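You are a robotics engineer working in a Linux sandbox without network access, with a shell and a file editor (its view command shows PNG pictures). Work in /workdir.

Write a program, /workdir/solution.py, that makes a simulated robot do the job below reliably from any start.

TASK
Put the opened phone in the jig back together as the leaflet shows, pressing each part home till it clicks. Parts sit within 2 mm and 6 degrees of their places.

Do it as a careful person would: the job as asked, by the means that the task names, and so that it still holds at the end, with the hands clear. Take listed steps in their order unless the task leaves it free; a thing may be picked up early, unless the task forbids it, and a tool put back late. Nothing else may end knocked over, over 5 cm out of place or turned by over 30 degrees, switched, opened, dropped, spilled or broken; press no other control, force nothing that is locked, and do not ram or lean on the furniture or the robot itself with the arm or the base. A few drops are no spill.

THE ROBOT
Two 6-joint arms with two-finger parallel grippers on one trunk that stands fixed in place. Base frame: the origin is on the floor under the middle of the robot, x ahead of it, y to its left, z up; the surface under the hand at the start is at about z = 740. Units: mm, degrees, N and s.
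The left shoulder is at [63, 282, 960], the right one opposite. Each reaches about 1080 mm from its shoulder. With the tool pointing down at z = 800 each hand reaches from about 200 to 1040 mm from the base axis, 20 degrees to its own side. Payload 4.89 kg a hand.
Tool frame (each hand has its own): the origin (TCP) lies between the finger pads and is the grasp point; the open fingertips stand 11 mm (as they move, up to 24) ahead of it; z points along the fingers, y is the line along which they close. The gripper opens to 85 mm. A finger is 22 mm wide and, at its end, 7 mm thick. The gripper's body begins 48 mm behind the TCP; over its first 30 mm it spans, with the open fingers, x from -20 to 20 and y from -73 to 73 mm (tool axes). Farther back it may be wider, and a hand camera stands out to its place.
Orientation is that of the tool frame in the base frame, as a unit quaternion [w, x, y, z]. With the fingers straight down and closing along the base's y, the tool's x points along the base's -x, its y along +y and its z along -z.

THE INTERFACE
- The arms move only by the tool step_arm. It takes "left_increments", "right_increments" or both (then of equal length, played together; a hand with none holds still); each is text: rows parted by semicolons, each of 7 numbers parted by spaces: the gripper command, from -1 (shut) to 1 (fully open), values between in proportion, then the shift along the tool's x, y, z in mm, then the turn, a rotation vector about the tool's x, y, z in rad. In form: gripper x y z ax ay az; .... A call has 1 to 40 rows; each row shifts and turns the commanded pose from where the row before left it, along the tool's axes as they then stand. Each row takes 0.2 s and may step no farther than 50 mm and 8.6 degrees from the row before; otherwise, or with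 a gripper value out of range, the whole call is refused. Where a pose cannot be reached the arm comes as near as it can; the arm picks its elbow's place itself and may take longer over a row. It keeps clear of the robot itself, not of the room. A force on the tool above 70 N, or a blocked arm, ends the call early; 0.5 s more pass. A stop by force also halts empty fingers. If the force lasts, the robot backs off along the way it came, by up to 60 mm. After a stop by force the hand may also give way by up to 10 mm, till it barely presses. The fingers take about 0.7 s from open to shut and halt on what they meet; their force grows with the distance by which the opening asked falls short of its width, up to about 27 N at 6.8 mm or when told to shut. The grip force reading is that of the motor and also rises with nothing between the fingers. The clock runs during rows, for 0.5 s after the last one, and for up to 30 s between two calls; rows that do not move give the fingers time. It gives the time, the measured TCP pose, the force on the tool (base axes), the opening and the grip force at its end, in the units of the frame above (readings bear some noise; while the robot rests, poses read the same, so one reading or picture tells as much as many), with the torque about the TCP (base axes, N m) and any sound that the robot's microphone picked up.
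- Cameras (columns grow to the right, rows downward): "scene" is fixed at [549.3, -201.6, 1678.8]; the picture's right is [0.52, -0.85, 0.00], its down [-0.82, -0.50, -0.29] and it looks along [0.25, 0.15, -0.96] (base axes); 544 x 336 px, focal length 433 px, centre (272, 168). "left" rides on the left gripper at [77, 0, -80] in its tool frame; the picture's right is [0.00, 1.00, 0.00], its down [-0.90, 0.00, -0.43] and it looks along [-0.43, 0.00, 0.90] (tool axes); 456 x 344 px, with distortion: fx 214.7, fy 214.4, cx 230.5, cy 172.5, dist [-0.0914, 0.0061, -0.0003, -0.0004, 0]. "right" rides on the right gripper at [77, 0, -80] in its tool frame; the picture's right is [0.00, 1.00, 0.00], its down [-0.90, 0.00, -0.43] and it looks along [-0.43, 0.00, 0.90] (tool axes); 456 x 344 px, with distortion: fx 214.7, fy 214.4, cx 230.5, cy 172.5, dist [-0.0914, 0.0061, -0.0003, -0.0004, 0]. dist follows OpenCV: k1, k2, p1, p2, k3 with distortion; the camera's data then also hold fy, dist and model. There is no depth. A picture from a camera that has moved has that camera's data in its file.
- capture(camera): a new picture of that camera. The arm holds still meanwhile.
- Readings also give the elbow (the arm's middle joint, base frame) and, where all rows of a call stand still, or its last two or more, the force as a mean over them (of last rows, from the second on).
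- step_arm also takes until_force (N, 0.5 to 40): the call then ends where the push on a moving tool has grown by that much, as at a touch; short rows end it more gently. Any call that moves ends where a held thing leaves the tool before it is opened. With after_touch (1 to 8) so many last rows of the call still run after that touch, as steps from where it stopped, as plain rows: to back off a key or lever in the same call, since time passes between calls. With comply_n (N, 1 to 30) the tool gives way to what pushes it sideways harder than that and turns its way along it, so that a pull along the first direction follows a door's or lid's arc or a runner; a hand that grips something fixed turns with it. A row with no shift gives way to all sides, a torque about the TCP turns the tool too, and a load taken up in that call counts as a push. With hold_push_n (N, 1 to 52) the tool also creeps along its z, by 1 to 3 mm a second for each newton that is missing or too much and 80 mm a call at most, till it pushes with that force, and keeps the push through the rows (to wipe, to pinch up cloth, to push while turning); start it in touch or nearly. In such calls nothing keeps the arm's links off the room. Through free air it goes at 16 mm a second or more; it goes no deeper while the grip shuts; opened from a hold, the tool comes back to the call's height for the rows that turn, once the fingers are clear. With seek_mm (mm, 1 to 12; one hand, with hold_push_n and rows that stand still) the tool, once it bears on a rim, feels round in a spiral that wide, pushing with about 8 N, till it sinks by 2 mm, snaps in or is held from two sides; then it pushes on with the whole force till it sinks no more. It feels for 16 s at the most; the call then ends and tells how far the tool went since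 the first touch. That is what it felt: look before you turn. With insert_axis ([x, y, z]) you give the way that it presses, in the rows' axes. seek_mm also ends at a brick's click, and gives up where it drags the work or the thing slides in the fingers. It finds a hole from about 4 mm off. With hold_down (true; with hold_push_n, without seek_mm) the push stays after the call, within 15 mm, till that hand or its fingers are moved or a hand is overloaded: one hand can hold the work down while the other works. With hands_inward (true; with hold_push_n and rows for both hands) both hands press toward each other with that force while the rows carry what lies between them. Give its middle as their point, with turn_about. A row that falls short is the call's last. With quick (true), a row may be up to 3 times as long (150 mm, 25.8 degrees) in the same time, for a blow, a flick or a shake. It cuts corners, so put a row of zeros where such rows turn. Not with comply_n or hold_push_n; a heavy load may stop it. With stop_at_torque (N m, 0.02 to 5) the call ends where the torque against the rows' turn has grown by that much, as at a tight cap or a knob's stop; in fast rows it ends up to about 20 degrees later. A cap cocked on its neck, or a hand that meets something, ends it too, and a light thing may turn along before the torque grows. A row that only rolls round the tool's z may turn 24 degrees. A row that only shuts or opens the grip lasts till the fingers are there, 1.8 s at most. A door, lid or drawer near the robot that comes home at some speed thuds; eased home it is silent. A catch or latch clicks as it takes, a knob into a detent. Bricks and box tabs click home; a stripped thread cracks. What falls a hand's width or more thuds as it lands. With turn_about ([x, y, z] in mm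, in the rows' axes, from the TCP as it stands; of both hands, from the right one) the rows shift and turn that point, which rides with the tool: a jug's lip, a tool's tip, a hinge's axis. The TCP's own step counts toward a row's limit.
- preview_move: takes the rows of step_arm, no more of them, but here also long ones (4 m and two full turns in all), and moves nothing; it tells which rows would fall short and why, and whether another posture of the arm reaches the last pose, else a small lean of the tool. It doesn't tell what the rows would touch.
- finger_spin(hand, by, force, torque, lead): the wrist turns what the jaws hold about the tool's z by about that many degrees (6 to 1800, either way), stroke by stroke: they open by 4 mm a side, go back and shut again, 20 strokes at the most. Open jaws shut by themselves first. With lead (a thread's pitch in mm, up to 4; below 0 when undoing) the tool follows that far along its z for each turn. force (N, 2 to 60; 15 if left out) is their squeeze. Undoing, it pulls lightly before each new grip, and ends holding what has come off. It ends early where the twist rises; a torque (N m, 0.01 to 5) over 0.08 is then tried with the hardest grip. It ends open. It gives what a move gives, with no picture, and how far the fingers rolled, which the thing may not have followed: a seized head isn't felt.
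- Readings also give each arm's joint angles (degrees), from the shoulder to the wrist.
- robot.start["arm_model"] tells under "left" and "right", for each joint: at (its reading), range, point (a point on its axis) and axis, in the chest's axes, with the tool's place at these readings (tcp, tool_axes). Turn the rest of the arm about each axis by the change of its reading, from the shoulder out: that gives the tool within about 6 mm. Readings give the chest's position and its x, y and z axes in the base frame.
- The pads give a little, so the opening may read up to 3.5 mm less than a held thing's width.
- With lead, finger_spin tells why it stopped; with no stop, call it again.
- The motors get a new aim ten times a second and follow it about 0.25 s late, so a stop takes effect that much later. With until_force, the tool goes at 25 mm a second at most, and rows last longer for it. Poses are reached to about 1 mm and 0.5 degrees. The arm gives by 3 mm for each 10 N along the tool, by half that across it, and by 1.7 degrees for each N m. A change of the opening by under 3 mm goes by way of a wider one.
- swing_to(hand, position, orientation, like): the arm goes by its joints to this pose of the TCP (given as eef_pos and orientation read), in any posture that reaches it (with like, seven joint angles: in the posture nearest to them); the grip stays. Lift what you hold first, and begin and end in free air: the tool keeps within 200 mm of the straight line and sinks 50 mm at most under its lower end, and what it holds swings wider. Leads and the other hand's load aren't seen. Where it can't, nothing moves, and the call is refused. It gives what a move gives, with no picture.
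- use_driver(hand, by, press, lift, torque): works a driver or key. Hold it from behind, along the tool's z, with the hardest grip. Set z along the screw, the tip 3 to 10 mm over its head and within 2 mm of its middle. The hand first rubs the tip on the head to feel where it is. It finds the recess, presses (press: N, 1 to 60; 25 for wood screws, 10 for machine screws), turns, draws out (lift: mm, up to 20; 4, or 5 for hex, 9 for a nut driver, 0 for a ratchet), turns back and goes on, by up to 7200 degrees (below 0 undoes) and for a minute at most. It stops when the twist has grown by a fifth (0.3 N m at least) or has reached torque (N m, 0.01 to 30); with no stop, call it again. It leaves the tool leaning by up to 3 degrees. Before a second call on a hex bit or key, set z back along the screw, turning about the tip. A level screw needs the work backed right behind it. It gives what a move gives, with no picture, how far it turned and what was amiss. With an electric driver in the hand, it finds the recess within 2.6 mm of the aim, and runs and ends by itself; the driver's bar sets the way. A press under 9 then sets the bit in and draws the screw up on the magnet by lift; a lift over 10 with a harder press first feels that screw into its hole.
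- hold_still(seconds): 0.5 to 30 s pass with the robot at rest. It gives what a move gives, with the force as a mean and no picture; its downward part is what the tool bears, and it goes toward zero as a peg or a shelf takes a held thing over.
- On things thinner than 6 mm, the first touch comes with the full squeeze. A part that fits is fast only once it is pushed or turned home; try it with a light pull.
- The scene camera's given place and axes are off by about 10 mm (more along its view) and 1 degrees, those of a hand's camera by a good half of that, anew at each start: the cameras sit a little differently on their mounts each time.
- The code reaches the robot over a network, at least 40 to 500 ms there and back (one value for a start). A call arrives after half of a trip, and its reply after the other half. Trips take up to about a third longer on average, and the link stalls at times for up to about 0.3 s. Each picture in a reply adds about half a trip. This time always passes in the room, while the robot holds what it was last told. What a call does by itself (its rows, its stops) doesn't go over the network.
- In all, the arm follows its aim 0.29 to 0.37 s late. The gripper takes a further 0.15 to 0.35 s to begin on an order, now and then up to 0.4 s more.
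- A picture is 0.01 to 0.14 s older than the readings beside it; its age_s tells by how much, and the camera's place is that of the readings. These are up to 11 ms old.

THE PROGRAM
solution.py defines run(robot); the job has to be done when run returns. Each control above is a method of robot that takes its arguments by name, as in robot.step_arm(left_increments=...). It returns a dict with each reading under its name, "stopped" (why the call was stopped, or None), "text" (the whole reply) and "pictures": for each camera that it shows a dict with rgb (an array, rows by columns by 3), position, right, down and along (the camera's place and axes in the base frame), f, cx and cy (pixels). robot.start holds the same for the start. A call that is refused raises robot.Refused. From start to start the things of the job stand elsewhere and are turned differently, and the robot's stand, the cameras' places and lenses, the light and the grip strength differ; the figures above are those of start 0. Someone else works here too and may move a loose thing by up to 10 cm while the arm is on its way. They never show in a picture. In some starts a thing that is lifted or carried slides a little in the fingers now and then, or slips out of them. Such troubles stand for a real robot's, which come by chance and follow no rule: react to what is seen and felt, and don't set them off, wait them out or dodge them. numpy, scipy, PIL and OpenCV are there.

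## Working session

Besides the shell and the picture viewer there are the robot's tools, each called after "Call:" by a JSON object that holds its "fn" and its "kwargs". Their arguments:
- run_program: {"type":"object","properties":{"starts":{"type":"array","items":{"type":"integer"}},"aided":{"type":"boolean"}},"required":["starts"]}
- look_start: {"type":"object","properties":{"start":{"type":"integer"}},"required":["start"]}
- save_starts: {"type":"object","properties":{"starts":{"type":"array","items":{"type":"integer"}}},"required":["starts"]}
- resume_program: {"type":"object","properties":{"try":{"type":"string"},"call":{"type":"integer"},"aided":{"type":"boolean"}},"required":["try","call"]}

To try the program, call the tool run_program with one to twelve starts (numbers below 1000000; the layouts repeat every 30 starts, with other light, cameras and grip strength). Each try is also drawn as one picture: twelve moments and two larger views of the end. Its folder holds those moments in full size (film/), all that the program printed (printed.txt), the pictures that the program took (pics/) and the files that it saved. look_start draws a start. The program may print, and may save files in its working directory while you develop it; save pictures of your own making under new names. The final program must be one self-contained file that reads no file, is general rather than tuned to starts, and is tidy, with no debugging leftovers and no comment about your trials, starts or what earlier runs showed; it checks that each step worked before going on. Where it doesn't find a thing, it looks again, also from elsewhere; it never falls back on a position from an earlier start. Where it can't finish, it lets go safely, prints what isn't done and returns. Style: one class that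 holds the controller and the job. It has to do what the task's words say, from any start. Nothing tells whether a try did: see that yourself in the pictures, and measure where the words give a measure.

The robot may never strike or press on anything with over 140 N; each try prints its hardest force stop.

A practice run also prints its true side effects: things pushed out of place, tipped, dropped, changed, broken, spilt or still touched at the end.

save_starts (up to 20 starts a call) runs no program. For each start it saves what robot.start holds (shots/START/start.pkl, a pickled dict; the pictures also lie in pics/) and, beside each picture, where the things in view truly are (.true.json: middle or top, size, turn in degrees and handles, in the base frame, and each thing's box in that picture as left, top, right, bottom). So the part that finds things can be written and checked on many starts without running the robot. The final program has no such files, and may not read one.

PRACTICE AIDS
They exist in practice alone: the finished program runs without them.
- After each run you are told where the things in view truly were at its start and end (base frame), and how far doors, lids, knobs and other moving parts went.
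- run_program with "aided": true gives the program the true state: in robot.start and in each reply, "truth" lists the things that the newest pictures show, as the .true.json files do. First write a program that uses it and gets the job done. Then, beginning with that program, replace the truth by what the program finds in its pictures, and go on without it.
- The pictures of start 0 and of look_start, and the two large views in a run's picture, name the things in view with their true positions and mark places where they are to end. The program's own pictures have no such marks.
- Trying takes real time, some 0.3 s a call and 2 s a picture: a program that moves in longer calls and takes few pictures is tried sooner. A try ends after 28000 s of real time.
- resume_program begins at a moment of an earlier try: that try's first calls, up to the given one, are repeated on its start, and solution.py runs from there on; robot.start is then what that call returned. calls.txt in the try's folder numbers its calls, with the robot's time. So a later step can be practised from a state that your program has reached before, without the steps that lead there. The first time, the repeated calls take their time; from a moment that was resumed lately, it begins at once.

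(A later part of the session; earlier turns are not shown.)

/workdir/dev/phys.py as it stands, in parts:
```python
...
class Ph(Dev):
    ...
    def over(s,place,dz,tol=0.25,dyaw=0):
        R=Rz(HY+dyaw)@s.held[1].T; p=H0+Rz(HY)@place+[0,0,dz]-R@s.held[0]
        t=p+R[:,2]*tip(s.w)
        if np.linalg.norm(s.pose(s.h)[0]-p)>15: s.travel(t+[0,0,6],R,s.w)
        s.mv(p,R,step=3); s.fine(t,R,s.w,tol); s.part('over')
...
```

```bash
cd /workdir; python3 - <<'EOF'
import glob,re,collections,numpy as np
D=collections.defaultdict(list)
for f in glob.glob('/workdir/runs/0[2-5]*/printed.txt'):
    if int(f.split('/')[3][:3])<24: continue
    part=None; L=open(f).read().splitlines(); inj=False
    for i,l in enumerate(L):
        if l.startswith('=='): part=l[3:].split(' t ')[0]; inj=False; over=None
        if 'INJECT' in l: inj=True
        if l.startswith('  gripped'): lean=int(re.search(r'lean (\d+)',l)[1])
        if l.startswith('  over'):
            m=re.search(r'true \[([^\]]*)\]',l); over=m and [float(x) for x in m[1].split()]
        if l.startswith('  releasing') and not inj and i+1<len(L) and over:
            m=re.search(r'\[([^\]]*)\] low (\S+)',l); n=re.search(r'inspected.*true \[([^\]]*)\]',L[i+1])
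            if m and n:
                a=[float(x) for x in m[1].split()]; b=[float(x) for x in n[1].split()]
                D[part].append((a[2],float(m[2]),np.hypot(*b[:2]),abs((b[2]-over[2]+45)%90-45),lean))
for p,v in D.items():
    v=np.array(v); print(p,len(v),'low min/med',v[:,1].min(),np.median(v[:,1]))
    if p in('sim card','large camera','camera cover','small can','large can'):
        for lo,hi in((0,3.5),(3.5,5),(5,7),(7,8.2),(8.2,12)):
            w=v[(v[:,0]>=lo)&(v[:,0]<hi)]
            if len(w): print('     drop',lo,hi,len(w),'pos mean/max %.1f %.1f'%(w[:,2].mean(),w[:,2].max()),'yaw %.1f %.1f'%(w[:,3].mean(),w[:,3].max()),'lean %.0f'%w[:,4].mean())
EOF
```

```text
small camera 95 low min/med 2.2 3.1
coin motor 68 low min/med 3.7 4.3
main board 105 low min/med 3.5 4.2
loudspeaker 60 low min/med 3.7 4.15
earpiece 83 low min/med 3.1 3.9
port board 53 low min/med 3.5 4.2
small can 78 low min/med 2.7 3.2
     drop 0 3.5 32 pos mean/max 0.6 1.2 yaw 0.7 4.1 lean 11
     drop 3.5 5 45 pos mean/max 0.6 1.7 yaw 0.7 3.0 lean 0
     drop 5 7 1 pos mean/max 0.3 0.3 yaw 0.9 0.9 lean 0
large can 73 low min/med 2.8 3.4
     drop 0 3.5 30 pos mean/max 0.7 3.7 yaw 1.0 2.7 lean 13
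     drop 3.5 5 42 pos mean/max 0.7 1.8 yaw 0.7 8.0 lean 1
     drop 5 7 1 pos mean/max 0.1 0.1 yaw 0.9 0.9 lean 20
large camera 73 low min/med 3.6 4.2
     drop 0 3.5 64 pos mean/max 0.5 1.3 yaw 0.7 7.2 lean 6
     drop 3.5 5 9 pos mean/max 0.5 0.9 yaw 0.5 1.2 lean 4
sim card 74 low min/med 3.6 4.2
     drop 0 3.5 13 pos mean/max 0.6 1.1 yaw 2.3 7.1 lean 20
     drop 3.5 5 7 pos mean/max 0.8 1.5 yaw 0.9 2.2 lean 17
     drop 5 7 30 pos mean/max 0.7 2.1 yaw 1.6 15.9 lean 7
     drop 7 8.2 23 pos mean/max 0.6 1.2 yaw 0.9 2.0 lean 14
     drop 8.2 12 1 pos mean/max 0.5 0.5 yaw 1.0 1.0 lean 20
camera cover 58 low min/med 3.6 4.1
     drop 0 3.5 56 pos mean/max 0.5 1.3 yaw 0.2 1.2 lean 10
     drop 3.5 5 2 pos mean/max 0.3 0.3 yaw 0.6 0.9 lean 0
battery 73 low min/med 3.2 4.0
back cover 70 low min/med 3.5 4.7
```

View /workdir/tmp/extra_057_start3018_3.png

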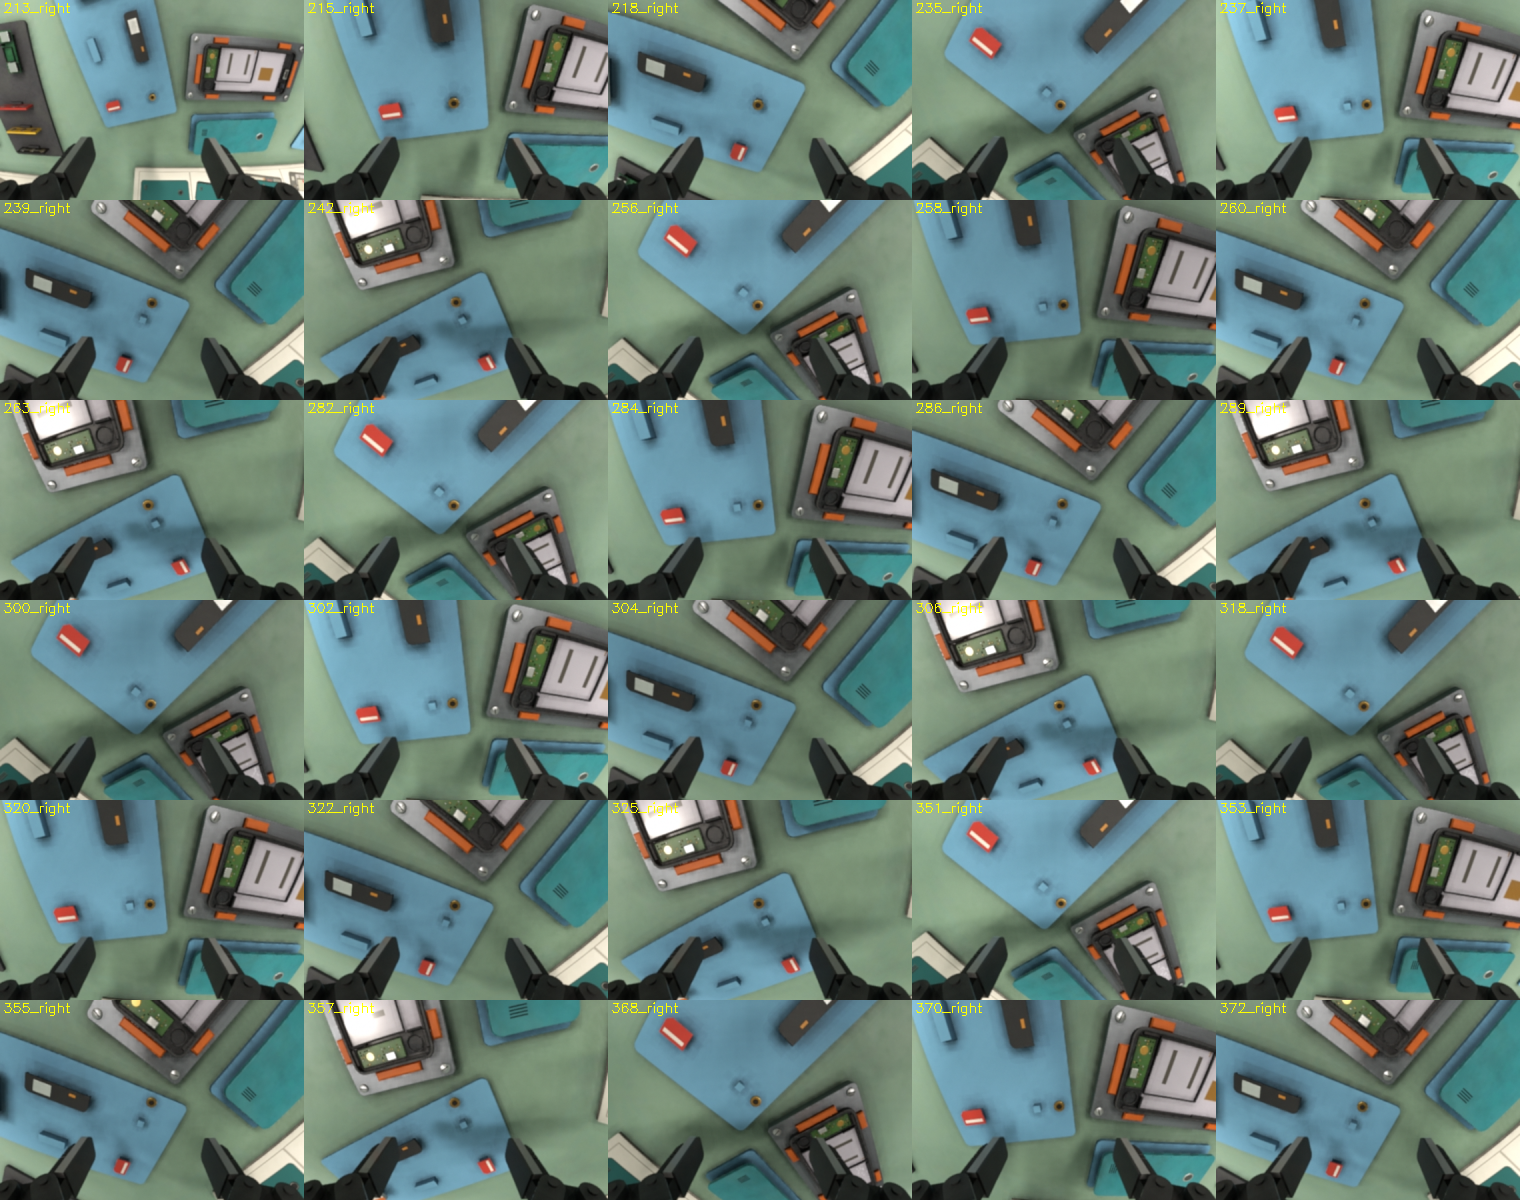

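```bash
cd /workdir && wc -l src/*.py && sed -n 1,420p src/d_job.py
```

```text
   89 src/a_geo.py
   66 src/b_draw.py
  284 src/c_vis.py
  867 src/d_job.py
 1306 total
# ---------------------------------------------------------------- how each part is handled

def describe(name, seat, rest, period, grips, presses, clear, depth=4.0, ground=BLACK, base=None,
             ends=(), squaring=None, dim=False):
    """seat: its top face when home, in the frame of the handset or of its base part.
    rest: the height of that face over the handset's floor while it waits on its rest.
    period: the turn after which it looks the same; 0 if it is round.
    grips: (turn of the hand, width, x, y). presses: (turn of the hand, x, y, height).
    clear: how high the fingertips stay as they open, to spare the parts beside the seat.
    depth: how far the fingertips reach below its top face.
    ground: the colour around its seat.
    ends: where else a long part can be pinched when its middle lies hemmed in.
    squaring: a grip, and the open fingers' play, with which it can be squared on its seat.
    dim: its turn does not show against its seat, so it is squared there in any case.
    """
    drawing = DRAWINGS[name]
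    length, width = np.ptp(drawing[0][0], axis=0)
    pinches = [(0, width, 0, 0), (90, length, 0, 0)]
    if length > OPEN:
        pinches = grips + [(0, width, x, 0) for x in ends]
    back = [(outline[::-1] * (1, -1), height, colour, wall)
            for outline, height, colour, wall in drawing[:1] + [p for p in drawing if not p[2]]]
    return Record(name=name, seat=at(*seat), rest=rest, period=period, grips=grips,
                  pinches=pinches, presses=presses, clear=clear, depth=depth, ground=ground,
                  base=base, drawing=drawing, back=back, radius=radius_of(drawing),
                  rim=rim_of(drawing[0][0]), thickness=drawing[0][3], squaring=squaring, dim=dim)


OPEN = 85
PARTS = [
    describe("small camera", (-60.9, 17.6, 3.5), 3.5, 90, [(0, 8, 5, 0)], [(0, 6, 0, 0)],
             2.8, depth=3.5, squaring=(0, 8, 8.5, -0.2, 3.8), dim=True),
    describe("earpiece", (-61.1, 0, 3), 3, 180, [(0, 14, 5.5, 0)], [(0, 6, -1, 0)],
             4, depth=3.6),
    describe("port board", (57.5, -7.8, 1.1), 1.1, 360, [(0, 38, -3, 0), (90, 14, 0, -7)],
             [(90, -1, 0, 2.2), (90, -1, -8, 0)], 4),
    describe("coin motor", (56.9, 21.3, 3), 2.8, 0, [(0, 10, -3, 0)], [(90, 0, -3, 0)],
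             4, depth=3.6),
    describe("main board", (-5.55, 0, 1.1), 1.1, 360, [(0, 56, -24, 0), (90, 44.2, -25.4, 0)],
             [(90, -24, 0, 1.4), (0, -20, 12, 1.4)], 4),
    describe("small can", (-39.5, -18.2, 2.4), 0.8, 180, [(90, 13, 0, 0)], [(90, 0, 1, 0)],
             3.3, ground=BOARD, base="main board", squaring=(90, 13, 0, 0, 5)),
    describe("large can", (-17.3, 15.9, 2.4), 0.8, 180, [(90, 22, 0, 2)], [(0, 0, 0, 0)],
             3.3, ground=BOARD, base="main board", squaring=(90, 22, 0, 2, 5)),
    describe("large camera", (-39.4, 0, 4), 3.8, 90, [(0, 11, 0, 0)], [(0, 0, 0, 0)],
             4.2, ground=BOARD, base="main board", squaring=(0, 11, 0, 0, 5)),
    describe("sim card", (-16.9, -15.4, 1.4), 1, 360, [(0, 15, 0, 0), (90, 22, 0, 0)],
             [(0, 0, 0, 0)], 4.2, ground=(92, 94, 94), base="main board"),
    describe("camera cover", (-51.9, -0.1, 5.3), 1, 360, [(90, 30, 0, 0)],
             [(0, 0, 0, 0), (0, 0, 16, 0), (0, 0, -16, 0)], 4.3),
    describe("loudspeaker", (57.6, 0.3, 5.4), 1.7, 360, [(90, 18, 0, 0)],
             [(90, 0, 0, 0), (90, 0, 15, 0), (90, 0, -15, 0)], 4.2, ground=DARK),
    describe("battery", (20, -7.65, 5), 5.2, 360, [(0, 44, 0, 0), (90, 52, 0, 0)],
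             [(90, 0, 0, 0), (90, -14, 0, 0), (90, 14, 0, 0)], 3.6, depth=4.5),
    describe("back cover", (0, 0.2, 7), 6.9, 360, [(0, 68, 0, 0), (0, 68, 25, 0), (0, 68, -25, 0)],
             [(90, 0, 0, 0), (90, -40, 0, 0), (90, 40, 0, 0)], 0, depth=4.2, ground=JIG,
             ends=(54, -54)),
]

BENCH = -13                 # height of the bench over the handset's floor
FLOOR_GUESS = 740 - BENCH   # height of that floor, until it has been measured
TRAVEL = 38                 # height of the TCP over that floor between places
FREE = (10, -135)           # the free bench before the jig
LEAFLET = 200               # about this far behind the handset stands the leaflet
ATTEMPTS = 30               # tries to get a part into its seat
SQUEEZE = 4                 # by how much the opening asked falls short of a part's width
NIP = 3                     # the same for a thin edge, over which the fingertips would ride
STROKE = 4.6                # a smaller change of the opening would go by way of a wider one
EASING = ((1.3, 1.5, 3.5), (2, 1.6, 4.2), (3.5, 1.8, 4.8), (5, 1.9, 5.5))
GROUNDS = (TRAY, MAT, JIG, PLATE, BOARD, BLACK, DARK)
STATIONS = ((0, -24, 0), (-90, -24, 0), (-90, 24, 0), (0, 24, 0), (90, 24, 0), (90, -24, 0),
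            (0, -8, 70), (0, -8, -70))
AROUND = ((-200, -80), (-200, 90), (0, 90), (200, 90), (200, -50))
FARTHER = ((0, -90), (-200, -220), (0, -220), (200, -200))
BENCH_GRID = level_grid(360, 240, 1.5) + (0, LEAFLET - 250, 0)
HAND = [(x, side * y, z) for side in (-1, 1) for x, y, z in (
    (-11, 50, -13), (11, 50, -13), (-20, 73, 48), (20, 73, 48), (-95, 25, 65), (-60, 60, 200))]
TOOL, FLIP = np.diag([-1.0, 1, -1, 1]), np.diag([1.0, -1, -1, 1])
CAMERA = frame((-77, 0, 80), Rotation.from_matrix(
    np.transpose([(0, 1, 0), (0.9023, 0, 0.4311), (0.4311, 0, -0.9023)])).as_matrix())
SIDE = {"left": 1, "right": -1}


class PhoneAssembly:
    """Drives the arms, looks through the hand cameras and does the job."""

    def __init__(self, robot):
        self.robot = robot
        self.reply = robot.start
        self.hand = "right"
        self.asked = {hand: OPEN for hand in SIDE}
        self.clicks = self.fast = self.doubt = 0
        self.mounts = {}
        self.handset = at(z=FLOOR_GUESS)
        self.sightings = {}
        self.before = None
        self.tried = []
        self.seated = {}
        self.held = None

    # ------------------------------------------------------------ the arms

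    def reading(self, name):
        return self.reply[f"{self.hand}_{name}"]

    def pose(self):
        w, x, y, z = self.reading("orientation")
        return frame(self.reading("eef_pos"), Rotation.from_quat((x, y, z, w)).as_matrix()) @ TOOL

    def arm_for(self, hand, pose):
        """The azimuth of the arm's plane and the shoulder-to-wrist distance for a hand pose."""
        shoulder = np.add(self.reply["chest position"], (60, 420 * SIDE[hand], 0))
        wrist = carry(pose, (0, 0, 242)) - shoulder
        azimuth = np.arctan2(wrist[1], wrist[0]) + SIDE[hand] * np.arcsin(133 / norm(wrist[:2]))
        ahead = np.array([np.cos(azimuth), np.sin(azimuth), 0])
        link = np.cross(np.cross((0, 0, 1), ahead), pose[:3, 2])
        joint = wrist - 100 * link / norm(link)
        return np.degrees(azimuth), np.hypot(joint @ ahead, joint[2])

    def reaches(self, hand, pose):
        azimuth, stretch = self.arm_for(hand, pose)
        return stretch < 808 and abs(wrap(yaw_of(pose) - azimuth)) < 165

    def spares(self, pose):
        """Whether a hand keeps off the leaflet, which leans back and leaves room round a rest."""
        rest = (inv(self.handset) @ self.before.rest)[1, 3] if self.before else 0
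        _, y, z = carry(inv(self.handset) @ pose, HAND).T
        return (y - (z - BENCH) / 2).max() < max(LEAFLET - 8, rest + 48)

    def bearing(self, hand, pose):
        """The direction from a shoulder to a place."""
        return np.degrees(np.arctan2(pose[1, 3] - 420 * SIDE[hand], pose[0, 3] - 60))

    def listen(self, reply):
        """Counts the clicks, and the parts that are fast: clicked home and not popped out again.

        Where one call brings both sounds, either may have come once more than is told. The
        worse is assumed, and the count may then be short by the doubt.
        """
        for line in reply["text"].splitlines():
            if line.startswith("heard:"):
                words = [word.strip() for word in line[6:].split(",")]
                both = "snap" in words and "pop" in words
                self.clicks += words.count("snap")
                self.fast += words.count("snap") - words.count("pop") - both
                self.doubt += 2 * both
        return reply

    def send(self, steps, openings=None, **options):
        """Plays steps in the hand's axes; tells whether something stopped them."""
        openings = [self.asked[self.hand]] * len(steps) if openings is None else openings
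        rows = [" ".join(f"{value:.5f}" for value in
                         (np.clip(opening / 42.5 - 1, -1, 1), *step * np.tile((-1, 1, -1), 2)))
                for step, opening in zip(steps, openings)]
        self.asked[self.hand] = openings[-1]
        for first in range(0, len(rows), 40):
            increments = {f"{self.hand}_increments": "; ".join(rows[first:first + 40])}
            self.reply = self.listen(self.robot.step_arm(**increments, **options))
            if self.reply["stopped"]:
                return True
        return False

    def move(self, target, stride=40, pause=0, sweep=7.8, **options):
        """Goes straight to a pose, turning the way that the wrist's range allows."""
        start = self.pose()
        middle = self.arm_for(self.hand, target)[0]
        yaws = [middle + wrap(yaw_of(pose) - middle) for pose in (start, target)]
        leans = [(at(yaw=-yaw) @ pose)[:3, :3] for yaw, pose in zip(yaws, (start, target))]
        swing = Rotation.from_matrix(leans[0].T @ leans[1]).as_rotvec()
        shift = target[:3, 3] - start[:3, 3]
        angle = np.hypot(yaws[1] - yaws[0], np.degrees(norm(swing)))
        count = int(max(norm(shift) / stride, angle / sweep)) + 1
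        path = [at(*(start[:3, 3] + s * shift), (1 - s) * yaws[0] + s * yaws[1])
                @ frame(axes=leans[0] @ Rotation.from_rotvec(s * swing).as_matrix())
                for s in np.linspace(0, 1, count + 1)]
        steps = [difference(a, b) for a, b in zip(path, path[1:])]
        return self.send(steps + [np.zeros(6)] * pause, **options)

    def rise(self, height, stride=40, **options):
        return self.move(at(z=height) @ self.pose(), stride, **options)

    def travel(self, target, pause=0):
        """Goes to a pose by way of a height that clears the bench; tells whether it got there."""
        level = self.handset[2, 3] + TRAVEL
        if self.pose()[2, 3] < level - 3 and self.rise(level - self.pose()[2, 3], 10):
            return False
        low = target[2, 3] < level - 1
        if self.move(at(z=low * (level - target[2, 3])) @ target, pause=pause * (not low)):
            return False
        return not (low and self.move(target, 5, pause, until_force=4))

    def settle(self, target, tolerance=0.45):
        """Corrects the pose until the fingertips stand right; tells whether a touch stopped it."""
        tips = (0, 0, -fingertip(self.reading("opening")))
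        for attempt in range(14):
            error = carry(target, tips) - carry(self.pose(), tips)
            error_here = error @ at(yaw=yaw_of(target))[:3, :3]
            step = difference(self.pose(), target)
            askew = np.degrees(norm(step[3:])) > 0.6
            if abs(error_here).max() < tolerance + 0.02 * attempt and not askew:
                break
            step = step if askew else np.r_[error @ self.pose()[:3, :3], 0, 0, 0]
            count = int(max(norm(step[:3]) / 10, norm(step[3:]) / 0.1)) + 1
            if self.send([step / count] * count + [np.zeros(6)], until_force=4):
                return True
        return False

    def fingers(self, opening, **options):
        self.send([np.zeros(6)] * 5, [opening] * 5, **options)

    def park(self):
        """Lifts the hand and draws it back to its own side."""
        self.rise(max(0, self.handset[2, 3] + 120 - self.pose()[2, 3]))
        self.move(at(400, 500 * SIDE[self.hand], 1030))

    def change_to(self, hand):
        if hand != self.hand:
            self.park()
            self.hand = hand
        if hand not in self.mounts:
            self.calibrate()

    # ------------------------------------------------------------ the cameras

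    def picture(self):
        data = self.listen(self.robot.capture(camera=self.hand))["pictures"][self.hand]
        axes = Rotation.from_matrix(np.c_[data["right"], data["down"], data["along"]])
        offset, mount, correction = self.mounts.get(self.hand, (np.zeros(3), CAMERA, np.eye(4)))
        given = at(*offset) @ frame(data["position"], axes.as_matrix())
        return Record(image=data["rgb"].astype(np.float32), camera=given @ correction,
                      hand=given @ inv(mount), opening=self.reading("opening"),
                      lens=(data["f"], data["fy"], data["cx"], data["cy"], *data["dist"][:4]))

    def look(self, place, yaw, distance, angle, lean=0):
        """Takes a picture that shows a place at an angle from the fingers' direction."""
        for lean in range(lean, 41, 4):
            hand = at(*place[:3, 3], yaw, lean) @ at(lean=angle) @ at(z=distance)
            hand = hand @ at(lean=-angle) @ at(*-CAMERA[:3, 3])
            hand[2, 3] = max(hand[2, 3], self.handset[2, 3] + TRAVEL)
            if self.reaches(self.hand, hand) and (not self.mounts or self.spares(hand)):
                self.travel(hand, pause=2)
                return self.picture()
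        return None

    def find_handset(self):
        """Looks over the bench from high up until the handset in its jig shows."""
        for yaw, x, y in product((0, 60), (640, 420), (0, -250, 250)):
            place = at(x, y, FLOOR_GUESS)
            view = self.look(place, yaw, 330, 10)
            hits = view and match(view, HANDSET, JIG, place, 330, range(-180, 180, 5))
            if hits and hits[0][0] > 0.4:
                self.handset = hits[0][1]
                return
        raise RuntimeError("the handset was not found")

    def handset_drawing(self):
        """The handset with its seated parts; their own edges are left out."""
        return HANDSET + [(carry(self.seated[part.name], part.rim)[:, :2], 0,
                           part.drawing[0][2], None) for part in PARTS if part.name in self.seated]

    def calibrate(self):
        """Finds how the hand's camera sits, and the handset's pose, from views all round it."""
        drawing = self.handset_drawing()
        edges = edges_of(drawing, JIG)
        marks = np.array([(x, y, 0) for x in (-60, 0, 60) for y in (-35, 0, 35)])
        facing = yaw_of(self.handset) + 90 * round(
            (self.bearing(self.hand, self.handset) - yaw_of(self.handset)) / 90)
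        views, pixels, offsets = [], [], []
        self.asked[self.hand] = OPEN
        for distance, (turn, lean, aside) in product((165, 190), STATIONS):
            if distance > 165 and len(views) >= 6:
                break
            place = at(*self.handset[:3, 3], facing + turn) @ at(y=aside)
            view = self.look(place, facing + turn, distance, 12, lean)
            if view is None:
                continue
            hits = [hit for z in range(-24, 25, 6) for hit in
                    match(view, drawing, JIG, at(z=z) @ self.handset, 40, range(-6, 7, 2))]
            pose, share = fit([view], edges, best(hits)[1], (5, 5, 10, 2, 2, 3),
                              (3, 2, 2, 1.3, 0.8, 0.8))
            if share > 0.6:
                views.append(view)
                pixels.append(project(view, carry(pose, marks)))
                offsets.append((self.pose() @ CAMERA - view.camera)[:3, 3])
        if len(views) < 6:
            raise RuntimeError(f"the {self.hand} camera did not show the handset well")

        # The camera's given place differs from the hand's readings by a shift that is fixed in
        # the room and by one that turns with the hand.
        rates = np.vstack([np.c_[np.eye(3), -view.camera[:3, :3]] for view in views])
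        offset, shift = np.split(np.linalg.lstsq(rates, np.ravel(offsets), rcond=None)[0], 2)

        def errors(x):
            corners = carry(self.handset @ at(*x[6:]), marks)
            return np.ravel([project(Record(camera=at(*offset) @ view.camera @ nudge(x),
                                            lens=view.lens), corners) - seen
                             for view, seen in zip(views, pixels)])

        x = least_squares(errors, np.zeros(10), loss="soft_l1", f_scale=0.3, x_scale="jac").x
        sd = errors(x).std()
        self.mounts[self.hand] = offset, CAMERA @ at(*shift), nudge(x)
        self.handset = self.handset @ at(*x[6:])
        self.note("calibrated", x, sd, len(views), np.r_[offset, shift])

    def note(self, *things):
        pass

    def survey(self, parts, places, grounds=(TRAY,)):
        """Looks down on places and notes where the parts may lie, the likeliest first."""
        self.asked[self.hand] = OPEN
        hits = {part.name: [] for part in parts}
        for place in (self.handset @ at(*place) for place in places):
            view = self.look(place, yaw_of(self.handset) + 90, 215, 12)
            for part in parts if view else ():
                yaws = range(0, part.period or 1, int(np.clip(150 / part.radius, 5, 15)))
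                level = at(*place[:2, 3], self.handset[2, 3] + part.rest, yaw_of(self.handset))
                for ground in grounds:
                    hits[part.name] += match(view, part.drawing, ground, level, 150, yaws, 3)
        firsts = [best(found) for found in hits.values() if found]
        for part in sorted(parts, key=lambda part: -part.radius):
            self.sightings[part.name] = self.rank(part, hits[part.name], firsts)

    def rank(self, part, hits, firsts):
        """The places that look like a part. One in the jig or on another part counts less."""
        def merit(hit):
            score, pose = hit
            x, y, _ = abs(carry(inv(self.handset), pose[:3, 3]))
            taken = any(rival > score + 0.15 and norm((pose - place)[:2, 3]) < 8
                        for rival, place in firsts)
            return score - 0.2 * (x < 85 and y < 50 or taken or self.covered(part, pose))

        places = []
        for score, pose in sorted(hits, key=merit, reverse=True):
            if (score > 0.25 and (inv(self.handset) @ pose)[1, 3] < LEAFLET
                    and all(norm((pose - place)[:2, 3]) > 8 for place in places)):
                places.append(pose)
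        return places

    def covered(self, part, pose, depth=np.inf):
        """Whether a place lies on a larger waiting part, whose marks may look like this one."""
        for other in self.waiting():
            if other.radius > part.radius and self.sightings.get(other.name):
                x, y, z = carry(inv(self.sightings[other.name][0]), pose[:3, 3])
                outline = other.drawing[0][0].astype(np.float32)
                if abs(z) < depth and cv2.pointPolygonTest(outline, (x, y), True) > -2:
                    return True
        return False

    def waiting(self):
        return [part for part in PARTS if part.name not in self.seated]

    def way_round(self, part, start):
        """A place to pass with a part, so that it is not carried over those that still wait."""
        others = [(self.sightings[other.name][0][:2, 3], other.radius + part.radius + 5)
                  for other in self.waiting()
                  if self.sightings.get(other.name) and other is not part]
        ends = start[:2, 3], self.seat(part)[:2, 3]

        def cost(point):
            path = np.vstack([np.linspace(end, point[:2], 30) for end in ends])
            legs = [norm(point[:2] - end) for end in ends]
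            return sum(legs) + 0.02 * max(legs) + 8 * sum(
                max(0, room - norm(path - place, axis=1).min()) for place, room in others)

        points = carry(self.handset @ at(y=-50), level_grid(220, 170, 15)).reshape(-1, 3)
        return at(*min(points, key=cost))

    def remember(self, part):
        """Pictures the bench along a part's way, so that it can be found should it fall."""
        self.change_to("right")
        self.asked[self.hand] = OPEN
        rest = (self.sightings[part.name] or [self.handset @ at(*FREE)])[0]
        places = (self.handset @ at(*FREE), self.handset, self.way_round(part, rest), rest)
        views = list(filter(None, (self.look(place, yaw_of(self.handset) + 90, 215, 20)
                                   for place in places)))
        self.before = Record(views=views, rest=rest,
                             clutter=clutter(views, carry(self.handset @ at(z=-5), BENCH_GRID)))

    def changed_places(self, part, last):
        """Where the bench has changed most since a part lay on its rest; the likeliest first."""
        self.asked[self.hand] = OPEN
        stale = carry(self.before.rest, part.rim)
        grids = np.array([carry(self.handset @ at(z=z), BENCH_GRID) for z in (-10, -3, 4)])
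        scores = np.zeros(grids.shape[:3])
        for view in self.before.views:
            self.travel(view.hand, pause=2)
            now = self.picture()
            scores += [cv2.GaussianBlur(changes(view, now, stale, grid), (0, 0), part.radius / 3)
                       for grid in grids]
        scores *= (scores > 0.8) * (1 + np.exp(-(norm(grids - last[:3, 3], axis=-1) / 35) ** 2))
        places = []
        while len(places) < 3 and scores.max() > 0:
            spot = np.unravel_index(scores.argmax(), scores.shape)
            places.append(at(*grids[spot]))
            self.note("changed", part.name, scores[spot], places[-1])
            scores[norm(grids - grids[spot], axis=-1) < 1.5 * part.radius + 8] = 0
        return places

    def crowding(self, points):
        """How near each of some points lies to an edge that the bench had before the part fell."""
        x, y, _ = np.moveaxis((carry(inv(self.handset), points) - BENCH_GRID[0, 0]) / 1.5, -1, 0)
        return map_coordinates(self.before.clutter, (y, x), order=1, cval=1)

    def free_ways(self, part, pose):
        """Frames under a part whose x points to where the bench is plain, the plainest first."""
        rim, free, ways = carry(pose, part.rim), (self.handset @ at(*FREE) - pose)[:3, 3], []
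        for yaw in range(0, 360, 30):
            way = at(*pose[:2, 3], self.handset[2, 3] + BENCH, yaw)
            leading = rim[carry(inv(way), rim)[:, 0] > 0]
            swept = self.crowding([leading + step * way[:3, 0] for step in range(6, 37, 3)])
            ways.append((swept[:5].max(0).mean() + swept.max(0).mean()
                         - 0.1 * way[:3, 0] @ free / (norm(free) + 30), way))
        return [way for _, way in sorted(ways, key=lambda entry: entry[0])]

    def view_of(self, part, pose, turn):
        self.asked[self.hand] = OPEN
        return self.look(pose, self.bearing(self.hand, pose) + turn,
                         max(135, 2.4 * part.radius), 24)

    def rests(self, part, pose):
```

```bash
cd /workdir && sed -n 420,867p src/d_job.py
```

```text
    def rests(self, part, pose):
        """Whether a part lies face up, level and as high as on its rest."""
        return (abs(self.handset[2, 3] + part.rest - pose[2, 3]) < 2
                and part.radius * slope_of(pose) < 2.5 and pose[2, 2] > 0)

    def measure(self, part, guess):
        """Measures a part on its rest, from two sides; None if it does not lie so."""
        views, spots = [], []
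        for turn in (30, -30):
            view = self.view_of(part, guess, turn)
            yaws = range(-12, 13, 3) if part.period else [0]
            hits = [(*hit, ground) for ground in GROUNDS if view
                    for hit in match(view, part.drawing, ground, guess, 14, yaws)]
            if not hits:
                return None
            score, guess, ground = best(hits)
            views.append(view)
            spots.append(guess[:3, 3])
        guess = at(*crossing([view.camera[:3, 3] for view in views], spots), yaw_of(guess))
        edges, spin = edges_of(part.drawing, ground), 6 if part.period else 0.01
        pose, share = fit(views, edges, guess, (3, 3, 4, 12, 12, spin), (3, 2, 1.3, 0.8, 0.8))
        self.note("measured", part.name, score, share, pose, 0, GROUNDS.index(ground))
        if score + share < 1.22 or not self.rests(part, pose):
            return None
        guess = at(*pose[:2, 3], self.handset[2, 3] + part.rest, yaw_of(pose))
        return fit(views, edges, guess, (3, 3, 0.1, 0.01, 0.01, spin))[0]

    def examine(self, part, guess, either_face=False):
        """Measures a part that may lie in any way, from four sides; None if it is not there."""
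        views = list(filter(None, (self.view_of(part, guess, turn) for turn in (80, 30, -30, -80))))
        others = [self.sightings[other.name][0] for other in PARTS if other is not part
                  and self.sightings.get(other.name) and 0.5 < other.radius / part.radius < 2]
        for drawing in (part.drawing, part.back)[:(1 + either_face) * (len(views) > 1)]:
            merit, pose = locate(views, drawing, at(*guess[:2, 3], self.handset[2, 3]))
            alike = likeness(views, part.drawing, pose)
            self.note("examined", part.name, merit, alike if drawing is part.drawing else -1, pose)
            if (any(norm((pose - other)[:3, 3]) < 5 for other in others)
                    or self.covered(part, pose, 0.6 * part.thickness)):
                continue
            lowest = self.handset[2, 3] + BENCH + part.thickness
            if pose[2, 3] < lowest + 1 or part.radius * slope_of(pose) < 1.1:
                pose = at(*pose[:2, 3], max(pose[2, 3], lowest), yaw_of(pose))
            if drawing is part.back and merit > 1.05:
                return pose @ FLIP
            if alike > 0.3 and merit + 0.6 * alike > 1.45:
                return pose
        return None

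    def seat(self, part):
        return self.handset @ self.seated.get(part.base, np.eye(4)) @ part.seat

    def inspect(self, part):
        """Looks straight down on a part's seat; gives the part's pose there, or None."""
        seat = self.seat(part)
        self.asked[self.hand] = 0
        view = self.look(seat, yaw_of(self.handset) + 90, 128 + 0.3 * part.radius, 4, -4)
        hits = view and match(view, part.drawing, part.ground, seat, 5,
                              range(-15, 16, 3) if part.period else [0])
        if not hits:
            return None
        pose, share = fit([view], edges_of(part.drawing, part.ground), hits[0][1],
                          (2, 2, 0.01, 0.01, 0.01, 8 if part.period else 0.01))
        self.note("inspected", part.name, hits[0][0], share, pose)
        if hits[0][0] + share < 1:
            pose = self.examine(part, seat)
        return None if pose is None else at(*pose[:2, 3], seat[2, 3], yaw_of(pose))

    def near(self, part, pose, distance, angle):
        """Whether a part lies within a distance and an angle of its seat."""
        offset = inv(self.seat(part)) @ pose
        return (norm(offset[:2, 3]) < distance and offset[2, 2] > 0
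                and abs(wrap(yaw_of(offset), part.period or 1)) < angle)

    def recognise(self, part):
        """Measures a part at the places noted for it; None if it is at none of them."""
        for guess in self.sightings[part.name][:3]:
            pose = None if self.tried else self.measure(part, guess)
            pose = self.examine(part, guess, guess[2, 2] < 0) if pose is None else pose
            if pose is not None:
                return pose
        return None

    def find(self, part, widely):
        """Seeks a part where last seen, where the bench has changed, then farther and farther.

        Notes the place where it most likely lies, and gives its pose if it was made out.
        """
        self.change_to("right")
        places, pose = self.sightings[part.name][:1] or [self.before.rest], self.recognise(part)
        if pose is None:
            places = self.changed_places(part, places[0]) + places
            for place in places:
                pose = self.examine(part, place, place is places[0]) if pose is None else pose
        for search in ((self.waiting(), AROUND), ([part], AROUND + FARTHER, GROUNDS)):
            if pose is None and widely:
                self.survey(*search)
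                pose = self.recognise(part)
        self.sightings[part.name] = [places[0] if pose is None else pose]
        return pose

    # ------------------------------------------------------------ handling a part

    def grip_of(self, part, turn, width, x, y, lean, pinch):
        """The hand in a part's frame. A pinch takes it with the leant fingertips' low corners."""
        if pinch:
            corner = max(1, part.thickness / 3.5 / np.tan(np.radians(max(lean, 20))))
            return (at(x, y, -part.depth, turn) @ at(-corner, lean=lean)
                    @ at(11, 0, fingertip(width)))
        return at(x, y, 0, turn, lean) @ at(min(lean / 4, 5), 0, fingertip(width) - part.depth)

    def awkwardness(self, target, spot, width, pinch):
        """The cost of a grip for being askew, like one tried before, or among other things."""
        away = abs(wrap(yaw_of(target) - yaw_of(self.handset) - 90))
        repeats = sum((abs(target[:3, 1] @ old[:3, 1]) > 0.9)
                      + 0.5 * (target[:3, 0] @ old[:3, 0] > 0.9)
                      for old, old_spot in self.tried[1:] if norm(spot - old_spot) < 27)
        tips = carry(target, [[(x, side * (width / 2 + gap), -fingertip(width))
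                               for side in (-1, 1) for gap in (2, 6, 10)]
                              for x in (10, 3, -4, -11)])
        return (away / 40 + 40 * (away > 125) + 80 * abs(target[2, 1]) + 15 * repeats
                + 40 * pinch * self.crowding(tips).max(1).mean())

    def plan(self, part, pose, pinch):
        """The best way to grip or to pinch a part; None if there is none."""
        hands, usual, seat, ways = SIDE, 20 * pinch, self.seat(part), []
        if pose[2, 2] < 0:
            hands, usual, pose = ["right"], 32, pose @ FLIP
        grips, spins = part.pinches if pinch else part.grips, range(0, 360, part.period or 30)
        for hand, rank, spin, flip in product(hands, range(len(grips)), spins, (0, 180)):
            turn, width, x, y = grips[rank]
            lies = pose @ at(yaw=spin)
            spot = carry(lies, (x, y, 0))
            for lean in (*range(usual, 41, 2), *range(usual - 2, 3, -2)):
                grip = self.grip_of(part, turn + flip, width, x, y, lean, pinch)
                target = lies @ grip
                if (target[2, 0] > 0.26 * pinch - 0.01 and target[2, 2] > 0.72
                        and self.spares(target) and self.reaches(hand, target)
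                        and self.reaches(hand, seat @ grip)):
                    cost = (abs(lean - usual) + 3 * rank + 4 * (hand != self.hand)
                            + abs(wrap(yaw_of(lies) - yaw_of(seat))) / 60
                            + self.awkwardness(target, spot, width, pinch))
                    ways.append(Record(cost=cost, hand=hand, width=width, grip=grip, lies=lies,
                                       spot=spot, pinch=pinch))
                    break
        return min(ways, key=lambda way: way.cost, default=None)

    def way_to_take(self, part, pose):
        """A part on its rest is gripped squarely; one that lies anywhere else is pinched."""
        return (not self.tried and self.rests(part, pose) and self.plan(part, pose, False)
                or self.plan(part, pose, True))

    def holding(self):
        return (-3.6 < self.reading("opening") - self.held.width < 2
                and self.reading("grasp_force") > 1.2)

    def pick(self, part, way):
        """Takes a part and lifts it a little, unless it clicks; tells whether it came along."""
        self.change_to(way.hand)
        target, pinch, fast = way.lies @ way.grip, way.pinch, self.fast
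        self.asked[self.hand] = way.width + (6 if pinch else 7)
        self.tried.append((target, way.spot))
        touched = (not self.travel(way.lies @ at(z=9) @ way.grip)
                   or self.settle(way.lies @ at(z=7) @ way.grip, 0.6 if pinch else 1)
                   or self.move(target, 0.5 if pinch else 1.5, until_force=2.5)
                   or self.settle(target))
        if touched and (not pinch or difference(target, self.pose())[2] > part.depth + 1):
            self.note("blocked", part.name, difference(target, self.pose())[:3])
            self.rise(8, 4)
            return False
        if not pinch:
            self.centre(way.width)
            self.fingers(way.width + 6)
            self.settle(target, 0.6)
        push = {"hold_push_n": 3} if touched else {}
        for gap in (6, -NIP) if pinch and part.thickness < 2.5 else (1.3, -SQUEEZE):
            self.fingers(way.width + gap, **push)
        x, _, z = difference(target, self.pose())[:3]
        self.held = Record(width=way.width, pose=inv(way.grip @ at(x, 0, z)))
        self.note("gripped", part.name, way, np.array([x, _, z]))
        return self.fast <= fast and not self.rise(8, 3) and self.fast <= fast and self.holding()

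    def centre(self, width):
        """Closes the fingers lightly, which sets a part square and midway between them."""
        self.fingers(width - 1.7 + STROKE)
        self.fingers(width - 1.7)

    def put(self, part):
        """Lets the held part down into its seat; tells whether it got there."""
        target = self.seat(part) @ at(z=1.6) @ inv(self.held.pose)
        corners = carry(target, [(x, 0, -fingertip(self.held.width)) for x in (-11, 11)])
        target = at(z=max(0, self.handset[2, 3] + part.clear - corners[:, 2].min())) @ target
        passing = self.pose()
        passing[:3, 3] = self.way_round(part, passing)[:3, 3] + (0, 0, TRAVEL)
        if self.reaches(self.hand, passing) and not (self.travel(passing) and self.holding()):
            return False
        if not (self.travel(at(z=5) @ target, pause=1) and self.holding()):
            return False
        self.note("over", part.name)
        self.settle(at(z=4) @ target, 0.8)
        if self.move(target, 0.5, until_force=2):
            target[2, 3] = self.pose()[2, 3] + 0.6
            self.note("touched", part.name)
        self.settle(target)
        self.note("releasing", part.name)
        self.release()
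        return True

    def turn_over(self, part):
        """Stands the held part on the free bench, past upright, so that it falls face up."""
        free, height = self.handset @ at(*FREE, BENCH), 60 + 1.3 * part.radius
        above = at(*free[:2, 3], free[2, 3] + height, self.bearing(self.hand, free) - 110)
        if not (self.rise(above[2, 3] - self.pose()[2, 3], 10) or self.move(above)
                or self.move(above @ at(lean=-72))):
            self.rise(22 - height, 1, until_force=2)
            self.note("turned", part.name)
            self.fingers(self.held.width + 12)
            self.held = None
            self.move(self.pose() @ at(z=part.radius), 5)
            self.rise(60, 10)
        self.move(above)

    def feel(self, ways, least):
        """Lowers the shut fingertips on a part; gives the first of some ways that they can go."""
        self.asked[self.hand] = 0
        for way, flip, lean in product(ways, (0, 180), range(least, 41, 4)):
            hand = way @ at(z=42, yaw=flip, lean=lean) @ at(min(lean / 2, 11), 0, fingertip(0))
            stroke = [at(*step * way[:3, 0] - (0, 0, 30)) @ hand for step in (-15, 20)]
            if abs(wrap(yaw_of(hand) - yaw_of(self.handset) - 90)) < 125 and all(
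                    self.spares(pose) and self.reaches(self.hand, pose) for pose in stroke):
                if self.travel(hand) and not self.settle(hand, 0.8):
                    self.rise(-42, 0.6, until_force=1.5)
                    self.note("stirring", least)
                    return way[:3, :3]
                break
        return None

    def drag(self, ways, lean, *legs):
        """Draws a part along under the fingertips."""
        axes = self.feel(ways, lean)
        if axes is not None:
            self.send([np.zeros(6)] * 6, hold_push_n=3)
            for leg in legs:
                self.move(at(*axes[:, :2] @ leg) @ self.pose(), 1, hold_push_n=3)
            self.note("stirred", "drag")

    def shove(self, ways, room, depth):
        """Feels for the top of a part and pushes it from behind; one on edge topples."""
        axes = self.feel(ways, 0)
        if axes is not None:
            self.rise(5)
            self.move(at(*-(13 + room) * axes[:, 0]) @ self.pose(), 5, until_force=3)
            self.rise(-5 - depth, 0.5, until_force=1.5)
            self.move(at(*(16 + room) * axes[:, 0]) @ self.pose(), 1.5, until_force=4)
            self.note("stirred", "shove")

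    def stir(self, part, made_out, count):
        """Shifts a part that cannot be taken as it lies, or that was not made out.

        The widest part fills the room beside the jig: it is drawn up onto what it leans on, or
        pushed along until its end stands out.
        """
        pose = self.sightings[part.name][0]
        ways = self.free_ways(part, pose @ at(*part.pinches[0][2:]) if part.radius > 50 else pose)
        downhill = sorted(ways, key=lambda way: -way[:3, 0] @ pose[:3, 2] * pose[2, 2])
        x, y, _ = carry(inv(downhill[-1]) @ pose, part.rim).T
        high_edge, phase = x[abs(y) < 6].max(), count % 3
        if part.radius > 60 and slope_of(pose) > 0.15 and phase != 1:
            self.drag([downhill[-1] @ at(high_edge - 6)], 20, (30, 0))
        elif part.radius > 60:
            inward = pose[:3, 0] @ (self.handset - pose)[:3, 3] > 0
            outward = at(*ways[0][:3, 3], yaw_of(pose) + 180 * inward)
            self.shove([outward @ at(24 - part.rim[:, 0].max())], 24, 3)
        elif slope_of(pose) > 0.35 and phase < 2:
            self.shove(downhill[phase:], high_edge, 2.5 - phase)
        elif made_out or phase == 1:
            self.drag(ways[phase:], 20, (22, 0))
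        elif phase == 0:
            self.drag(ways, 0, (9, 9), (9, -9))
        else:
            self.shove(ways[phase:], 8, 2.5)
        self.rise(8, 4)

    def release(self):
        self.fingers(self.reading("opening") + STROKE)
        self.held = None
        self.rise(8, 4)

    def let_go(self):
        """Sets down, right below the hand, whatever is still between the fingers."""
        if self.held and self.holding():
            self.rise(-45, 0.8, until_force=2)
            self.release()
        self.held = None

    def touch(self, place, spot, height, stride, force):
        """Brings the shut fingertips down on a spot of a part, until they bear on it."""
        turn, x, y, z = spot
        target = place @ at(x, y, z + fingertip(0) + height, turn)
        self.asked[self.hand] = 0
        if self.travel(target) and not self.settle(target, 0.8):
            self.rise(-height - 2, stride, until_force=force)

    def slide(self, part, pose, push):
        """Draws a part that lies a little off toward its seat, under a light fingertip."""
        seat = self.seat(part)
        yaw = wrap(yaw_of(pose) - yaw_of(seat), part.period or 1e-6)
        lies = at(*pose[:2, 3], seat[2, 3], yaw_of(seat) + yaw)
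        self.touch(lies, part.presses[0], 6, 0.25, 1.2)
        self.note("sliding", part.name)
        self.move(seat @ inv(lies) @ self.pose(), 0.4, pause=2, sweep=1.5, hold_push_n=push)
        self.note("slid", part.name)
        self.rise(6, 6)

    def press(self, part):
        """Presses a part with the shut fingertips; tells whether it clicked."""
        clicks = self.clicks
        for spot in part.presses:
            self.touch(self.seat(part), spot, 4.5, 0.5, 3)
            if self.clicks == clicks:
                self.send([np.zeros(6)] * 4, hold_push_n=8)
            self.note("pressed", part.name)
            self.rise(6, 6)
            if self.clicks > clicks:
                return True
        return False

    def square(self, part, pose):
        """Turns a part straight on its seat, by closing the fingers lightly on it."""
        turn, width, x, y, play = part.squaring
        seat = self.seat(part)
        target = (at(*pose[:2, 3], seat[2, 3], yaw_of(seat))
                  @ at(x, y, fingertip(width) - 1.5, turn))
        self.asked[self.hand] = np.ptp(carry(inv(target) @ pose, part.rim)[:, 1]) + play
        if self.travel(at(z=6) @ target) and not self.settle(at(z=5) @ target, 0.6):
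            if self.move(target, 0.5, until_force=2):
                target[2, 3] = self.pose()[2, 3] + 0.2
            self.settle(target)
            self.centre(width)
            self.note("squared", part.name)
            self.release()

    def easable(self, part, pose):
        """Whether a part can be set right where it lies. The main board's seats do not guide."""
        turnable = part.squaring or not part.base
        return pose is not None and self.near(part, pose, 7, 25 if turnable else 5.6)

    def ease_home(self, part, clicks, steps):
        """Checks how a part lies in its seat, sets it right and presses it until it clicks."""
        for step, (push, distance, angle) in enumerate(EASING[:steps]):
            pose = self.inspect(part) if self.clicks == clicks else None
            if not self.easable(part, pose):
                return
            askew = step == 0 if part.dim else not self.near(part, pose, 7, angle)
            if askew and part.squaring:
                self.square(part, pose)
            elif not (self.near(part, pose, distance, angle) and self.press(part)):
                self.slide(part, pose, push)

    def mend(self):
        """Presses the seated parts again, the last first, while one may have come loose."""
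        suspects = [part for part in PARTS if part.name in self.seated]
        while suspects and self.fast < len(self.seated):
            self.press(suspects.pop())
        if self.fast + self.doubt < len(self.seated):
            raise RuntimeError("a part came loose and did not click home again")
        self.fast, self.doubt = len(self.seated), 0

    def confirm(self, part):
        """Looks at a part after a click; tells whether that click was its own."""
        pose = self.inspect(part)
        if self.fast <= len(self.seated) and (pose is None or not self.near(part, pose, 3, 8)):
            return False
        pose = self.seat(part) if pose is None else pose
        if not self.near(part, pose, 2, 6):
            print(f"The {part.name} has clicked, but looks off its place.")
        self.note("done", part.name, self.near(part, pose, 2, 6))
        self.sightings[part.name] = [pose]
        self.seated[part.name] = inv(self.handset) @ pose
        return True

    def deliver(self, part, pose, steps):
        """Takes the held part to its seat and notes where it has gone.

        It goes to the free bench instead if it is face down, or if another part has come loose.
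        """
        clicks, free = self.clicks, self.handset @ at(*FREE)
        self.sightings[part.name] = [free]
        if pose[2, 2] < 0:
            self.turn_over(part)
        elif self.fast < len(self.seated):
            self.travel(at(z=20) @ free @ inv(self.held.pose))
            self.let_go()
            self.mend()
        elif self.put(part):
            self.sightings[part.name] = [self.seat(part)]
            self.ease_home(part, clicks, steps)
        else:
            place = self.pose() @ self.held.pose
            self.sightings[part.name] = [at(*place[:2, 3], self.handset[2, 3])]
            self.note("lost", part.name)

    def assemble(self, part):
        """Lays a part in its seat, as often as that takes, and presses it home."""
        self.tried, misses, stirs = [], 0, 0
        self.remember(part)
        for attempt in range(ATTEMPTS):
            clicks, steps = self.clicks, 2 + attempt // 4
            pose = self.find(part, stirs % 3 == 0)
            way = None if pose is None else self.way_to_take(part, pose)
            elsewhere = pose is not None and norm((pose - self.before.rest)[:2, 3]) > 20
            if elsewhere and not self.tried:
                self.remember(part)
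            elif attempt % 2 and misses < 2 and self.easable(part, pose):
                self.ease_home(part, clicks, steps)
            elif way is None or misses == 2:
                self.stir(part, pose is not None, stirs)
                misses, stirs = 0, stirs + 1
            elif self.pick(part, way):
                clicks, misses = self.clicks, 0
                self.deliver(part, pose, steps)
            else:
                self.note("missed", part.name)
                misses += 1
            self.let_go()
            if self.clicks > clicks and self.confirm(part):
                self.mend()
                return
        raise RuntimeError(f"the {part.name} did not click home")

    def run(self):
        try:
            self.hand = "left"
            self.park()
            self.hand = "right"
            self.find_handset()
            self.calibrate()
            self.survey(PARTS, AROUND)
            for part in PARTS:
                self.assemble(part)
        except (RuntimeError, self.robot.Refused) as trouble:
            left = ", ".join(part.name for part in self.waiting())
            print(f"Not done: {trouble}. Still to be fitted: {left or 'nothing'}.")
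            self.let_go()
        self.park()


def run(robot):
    PhoneAssembly(robot).run()
```

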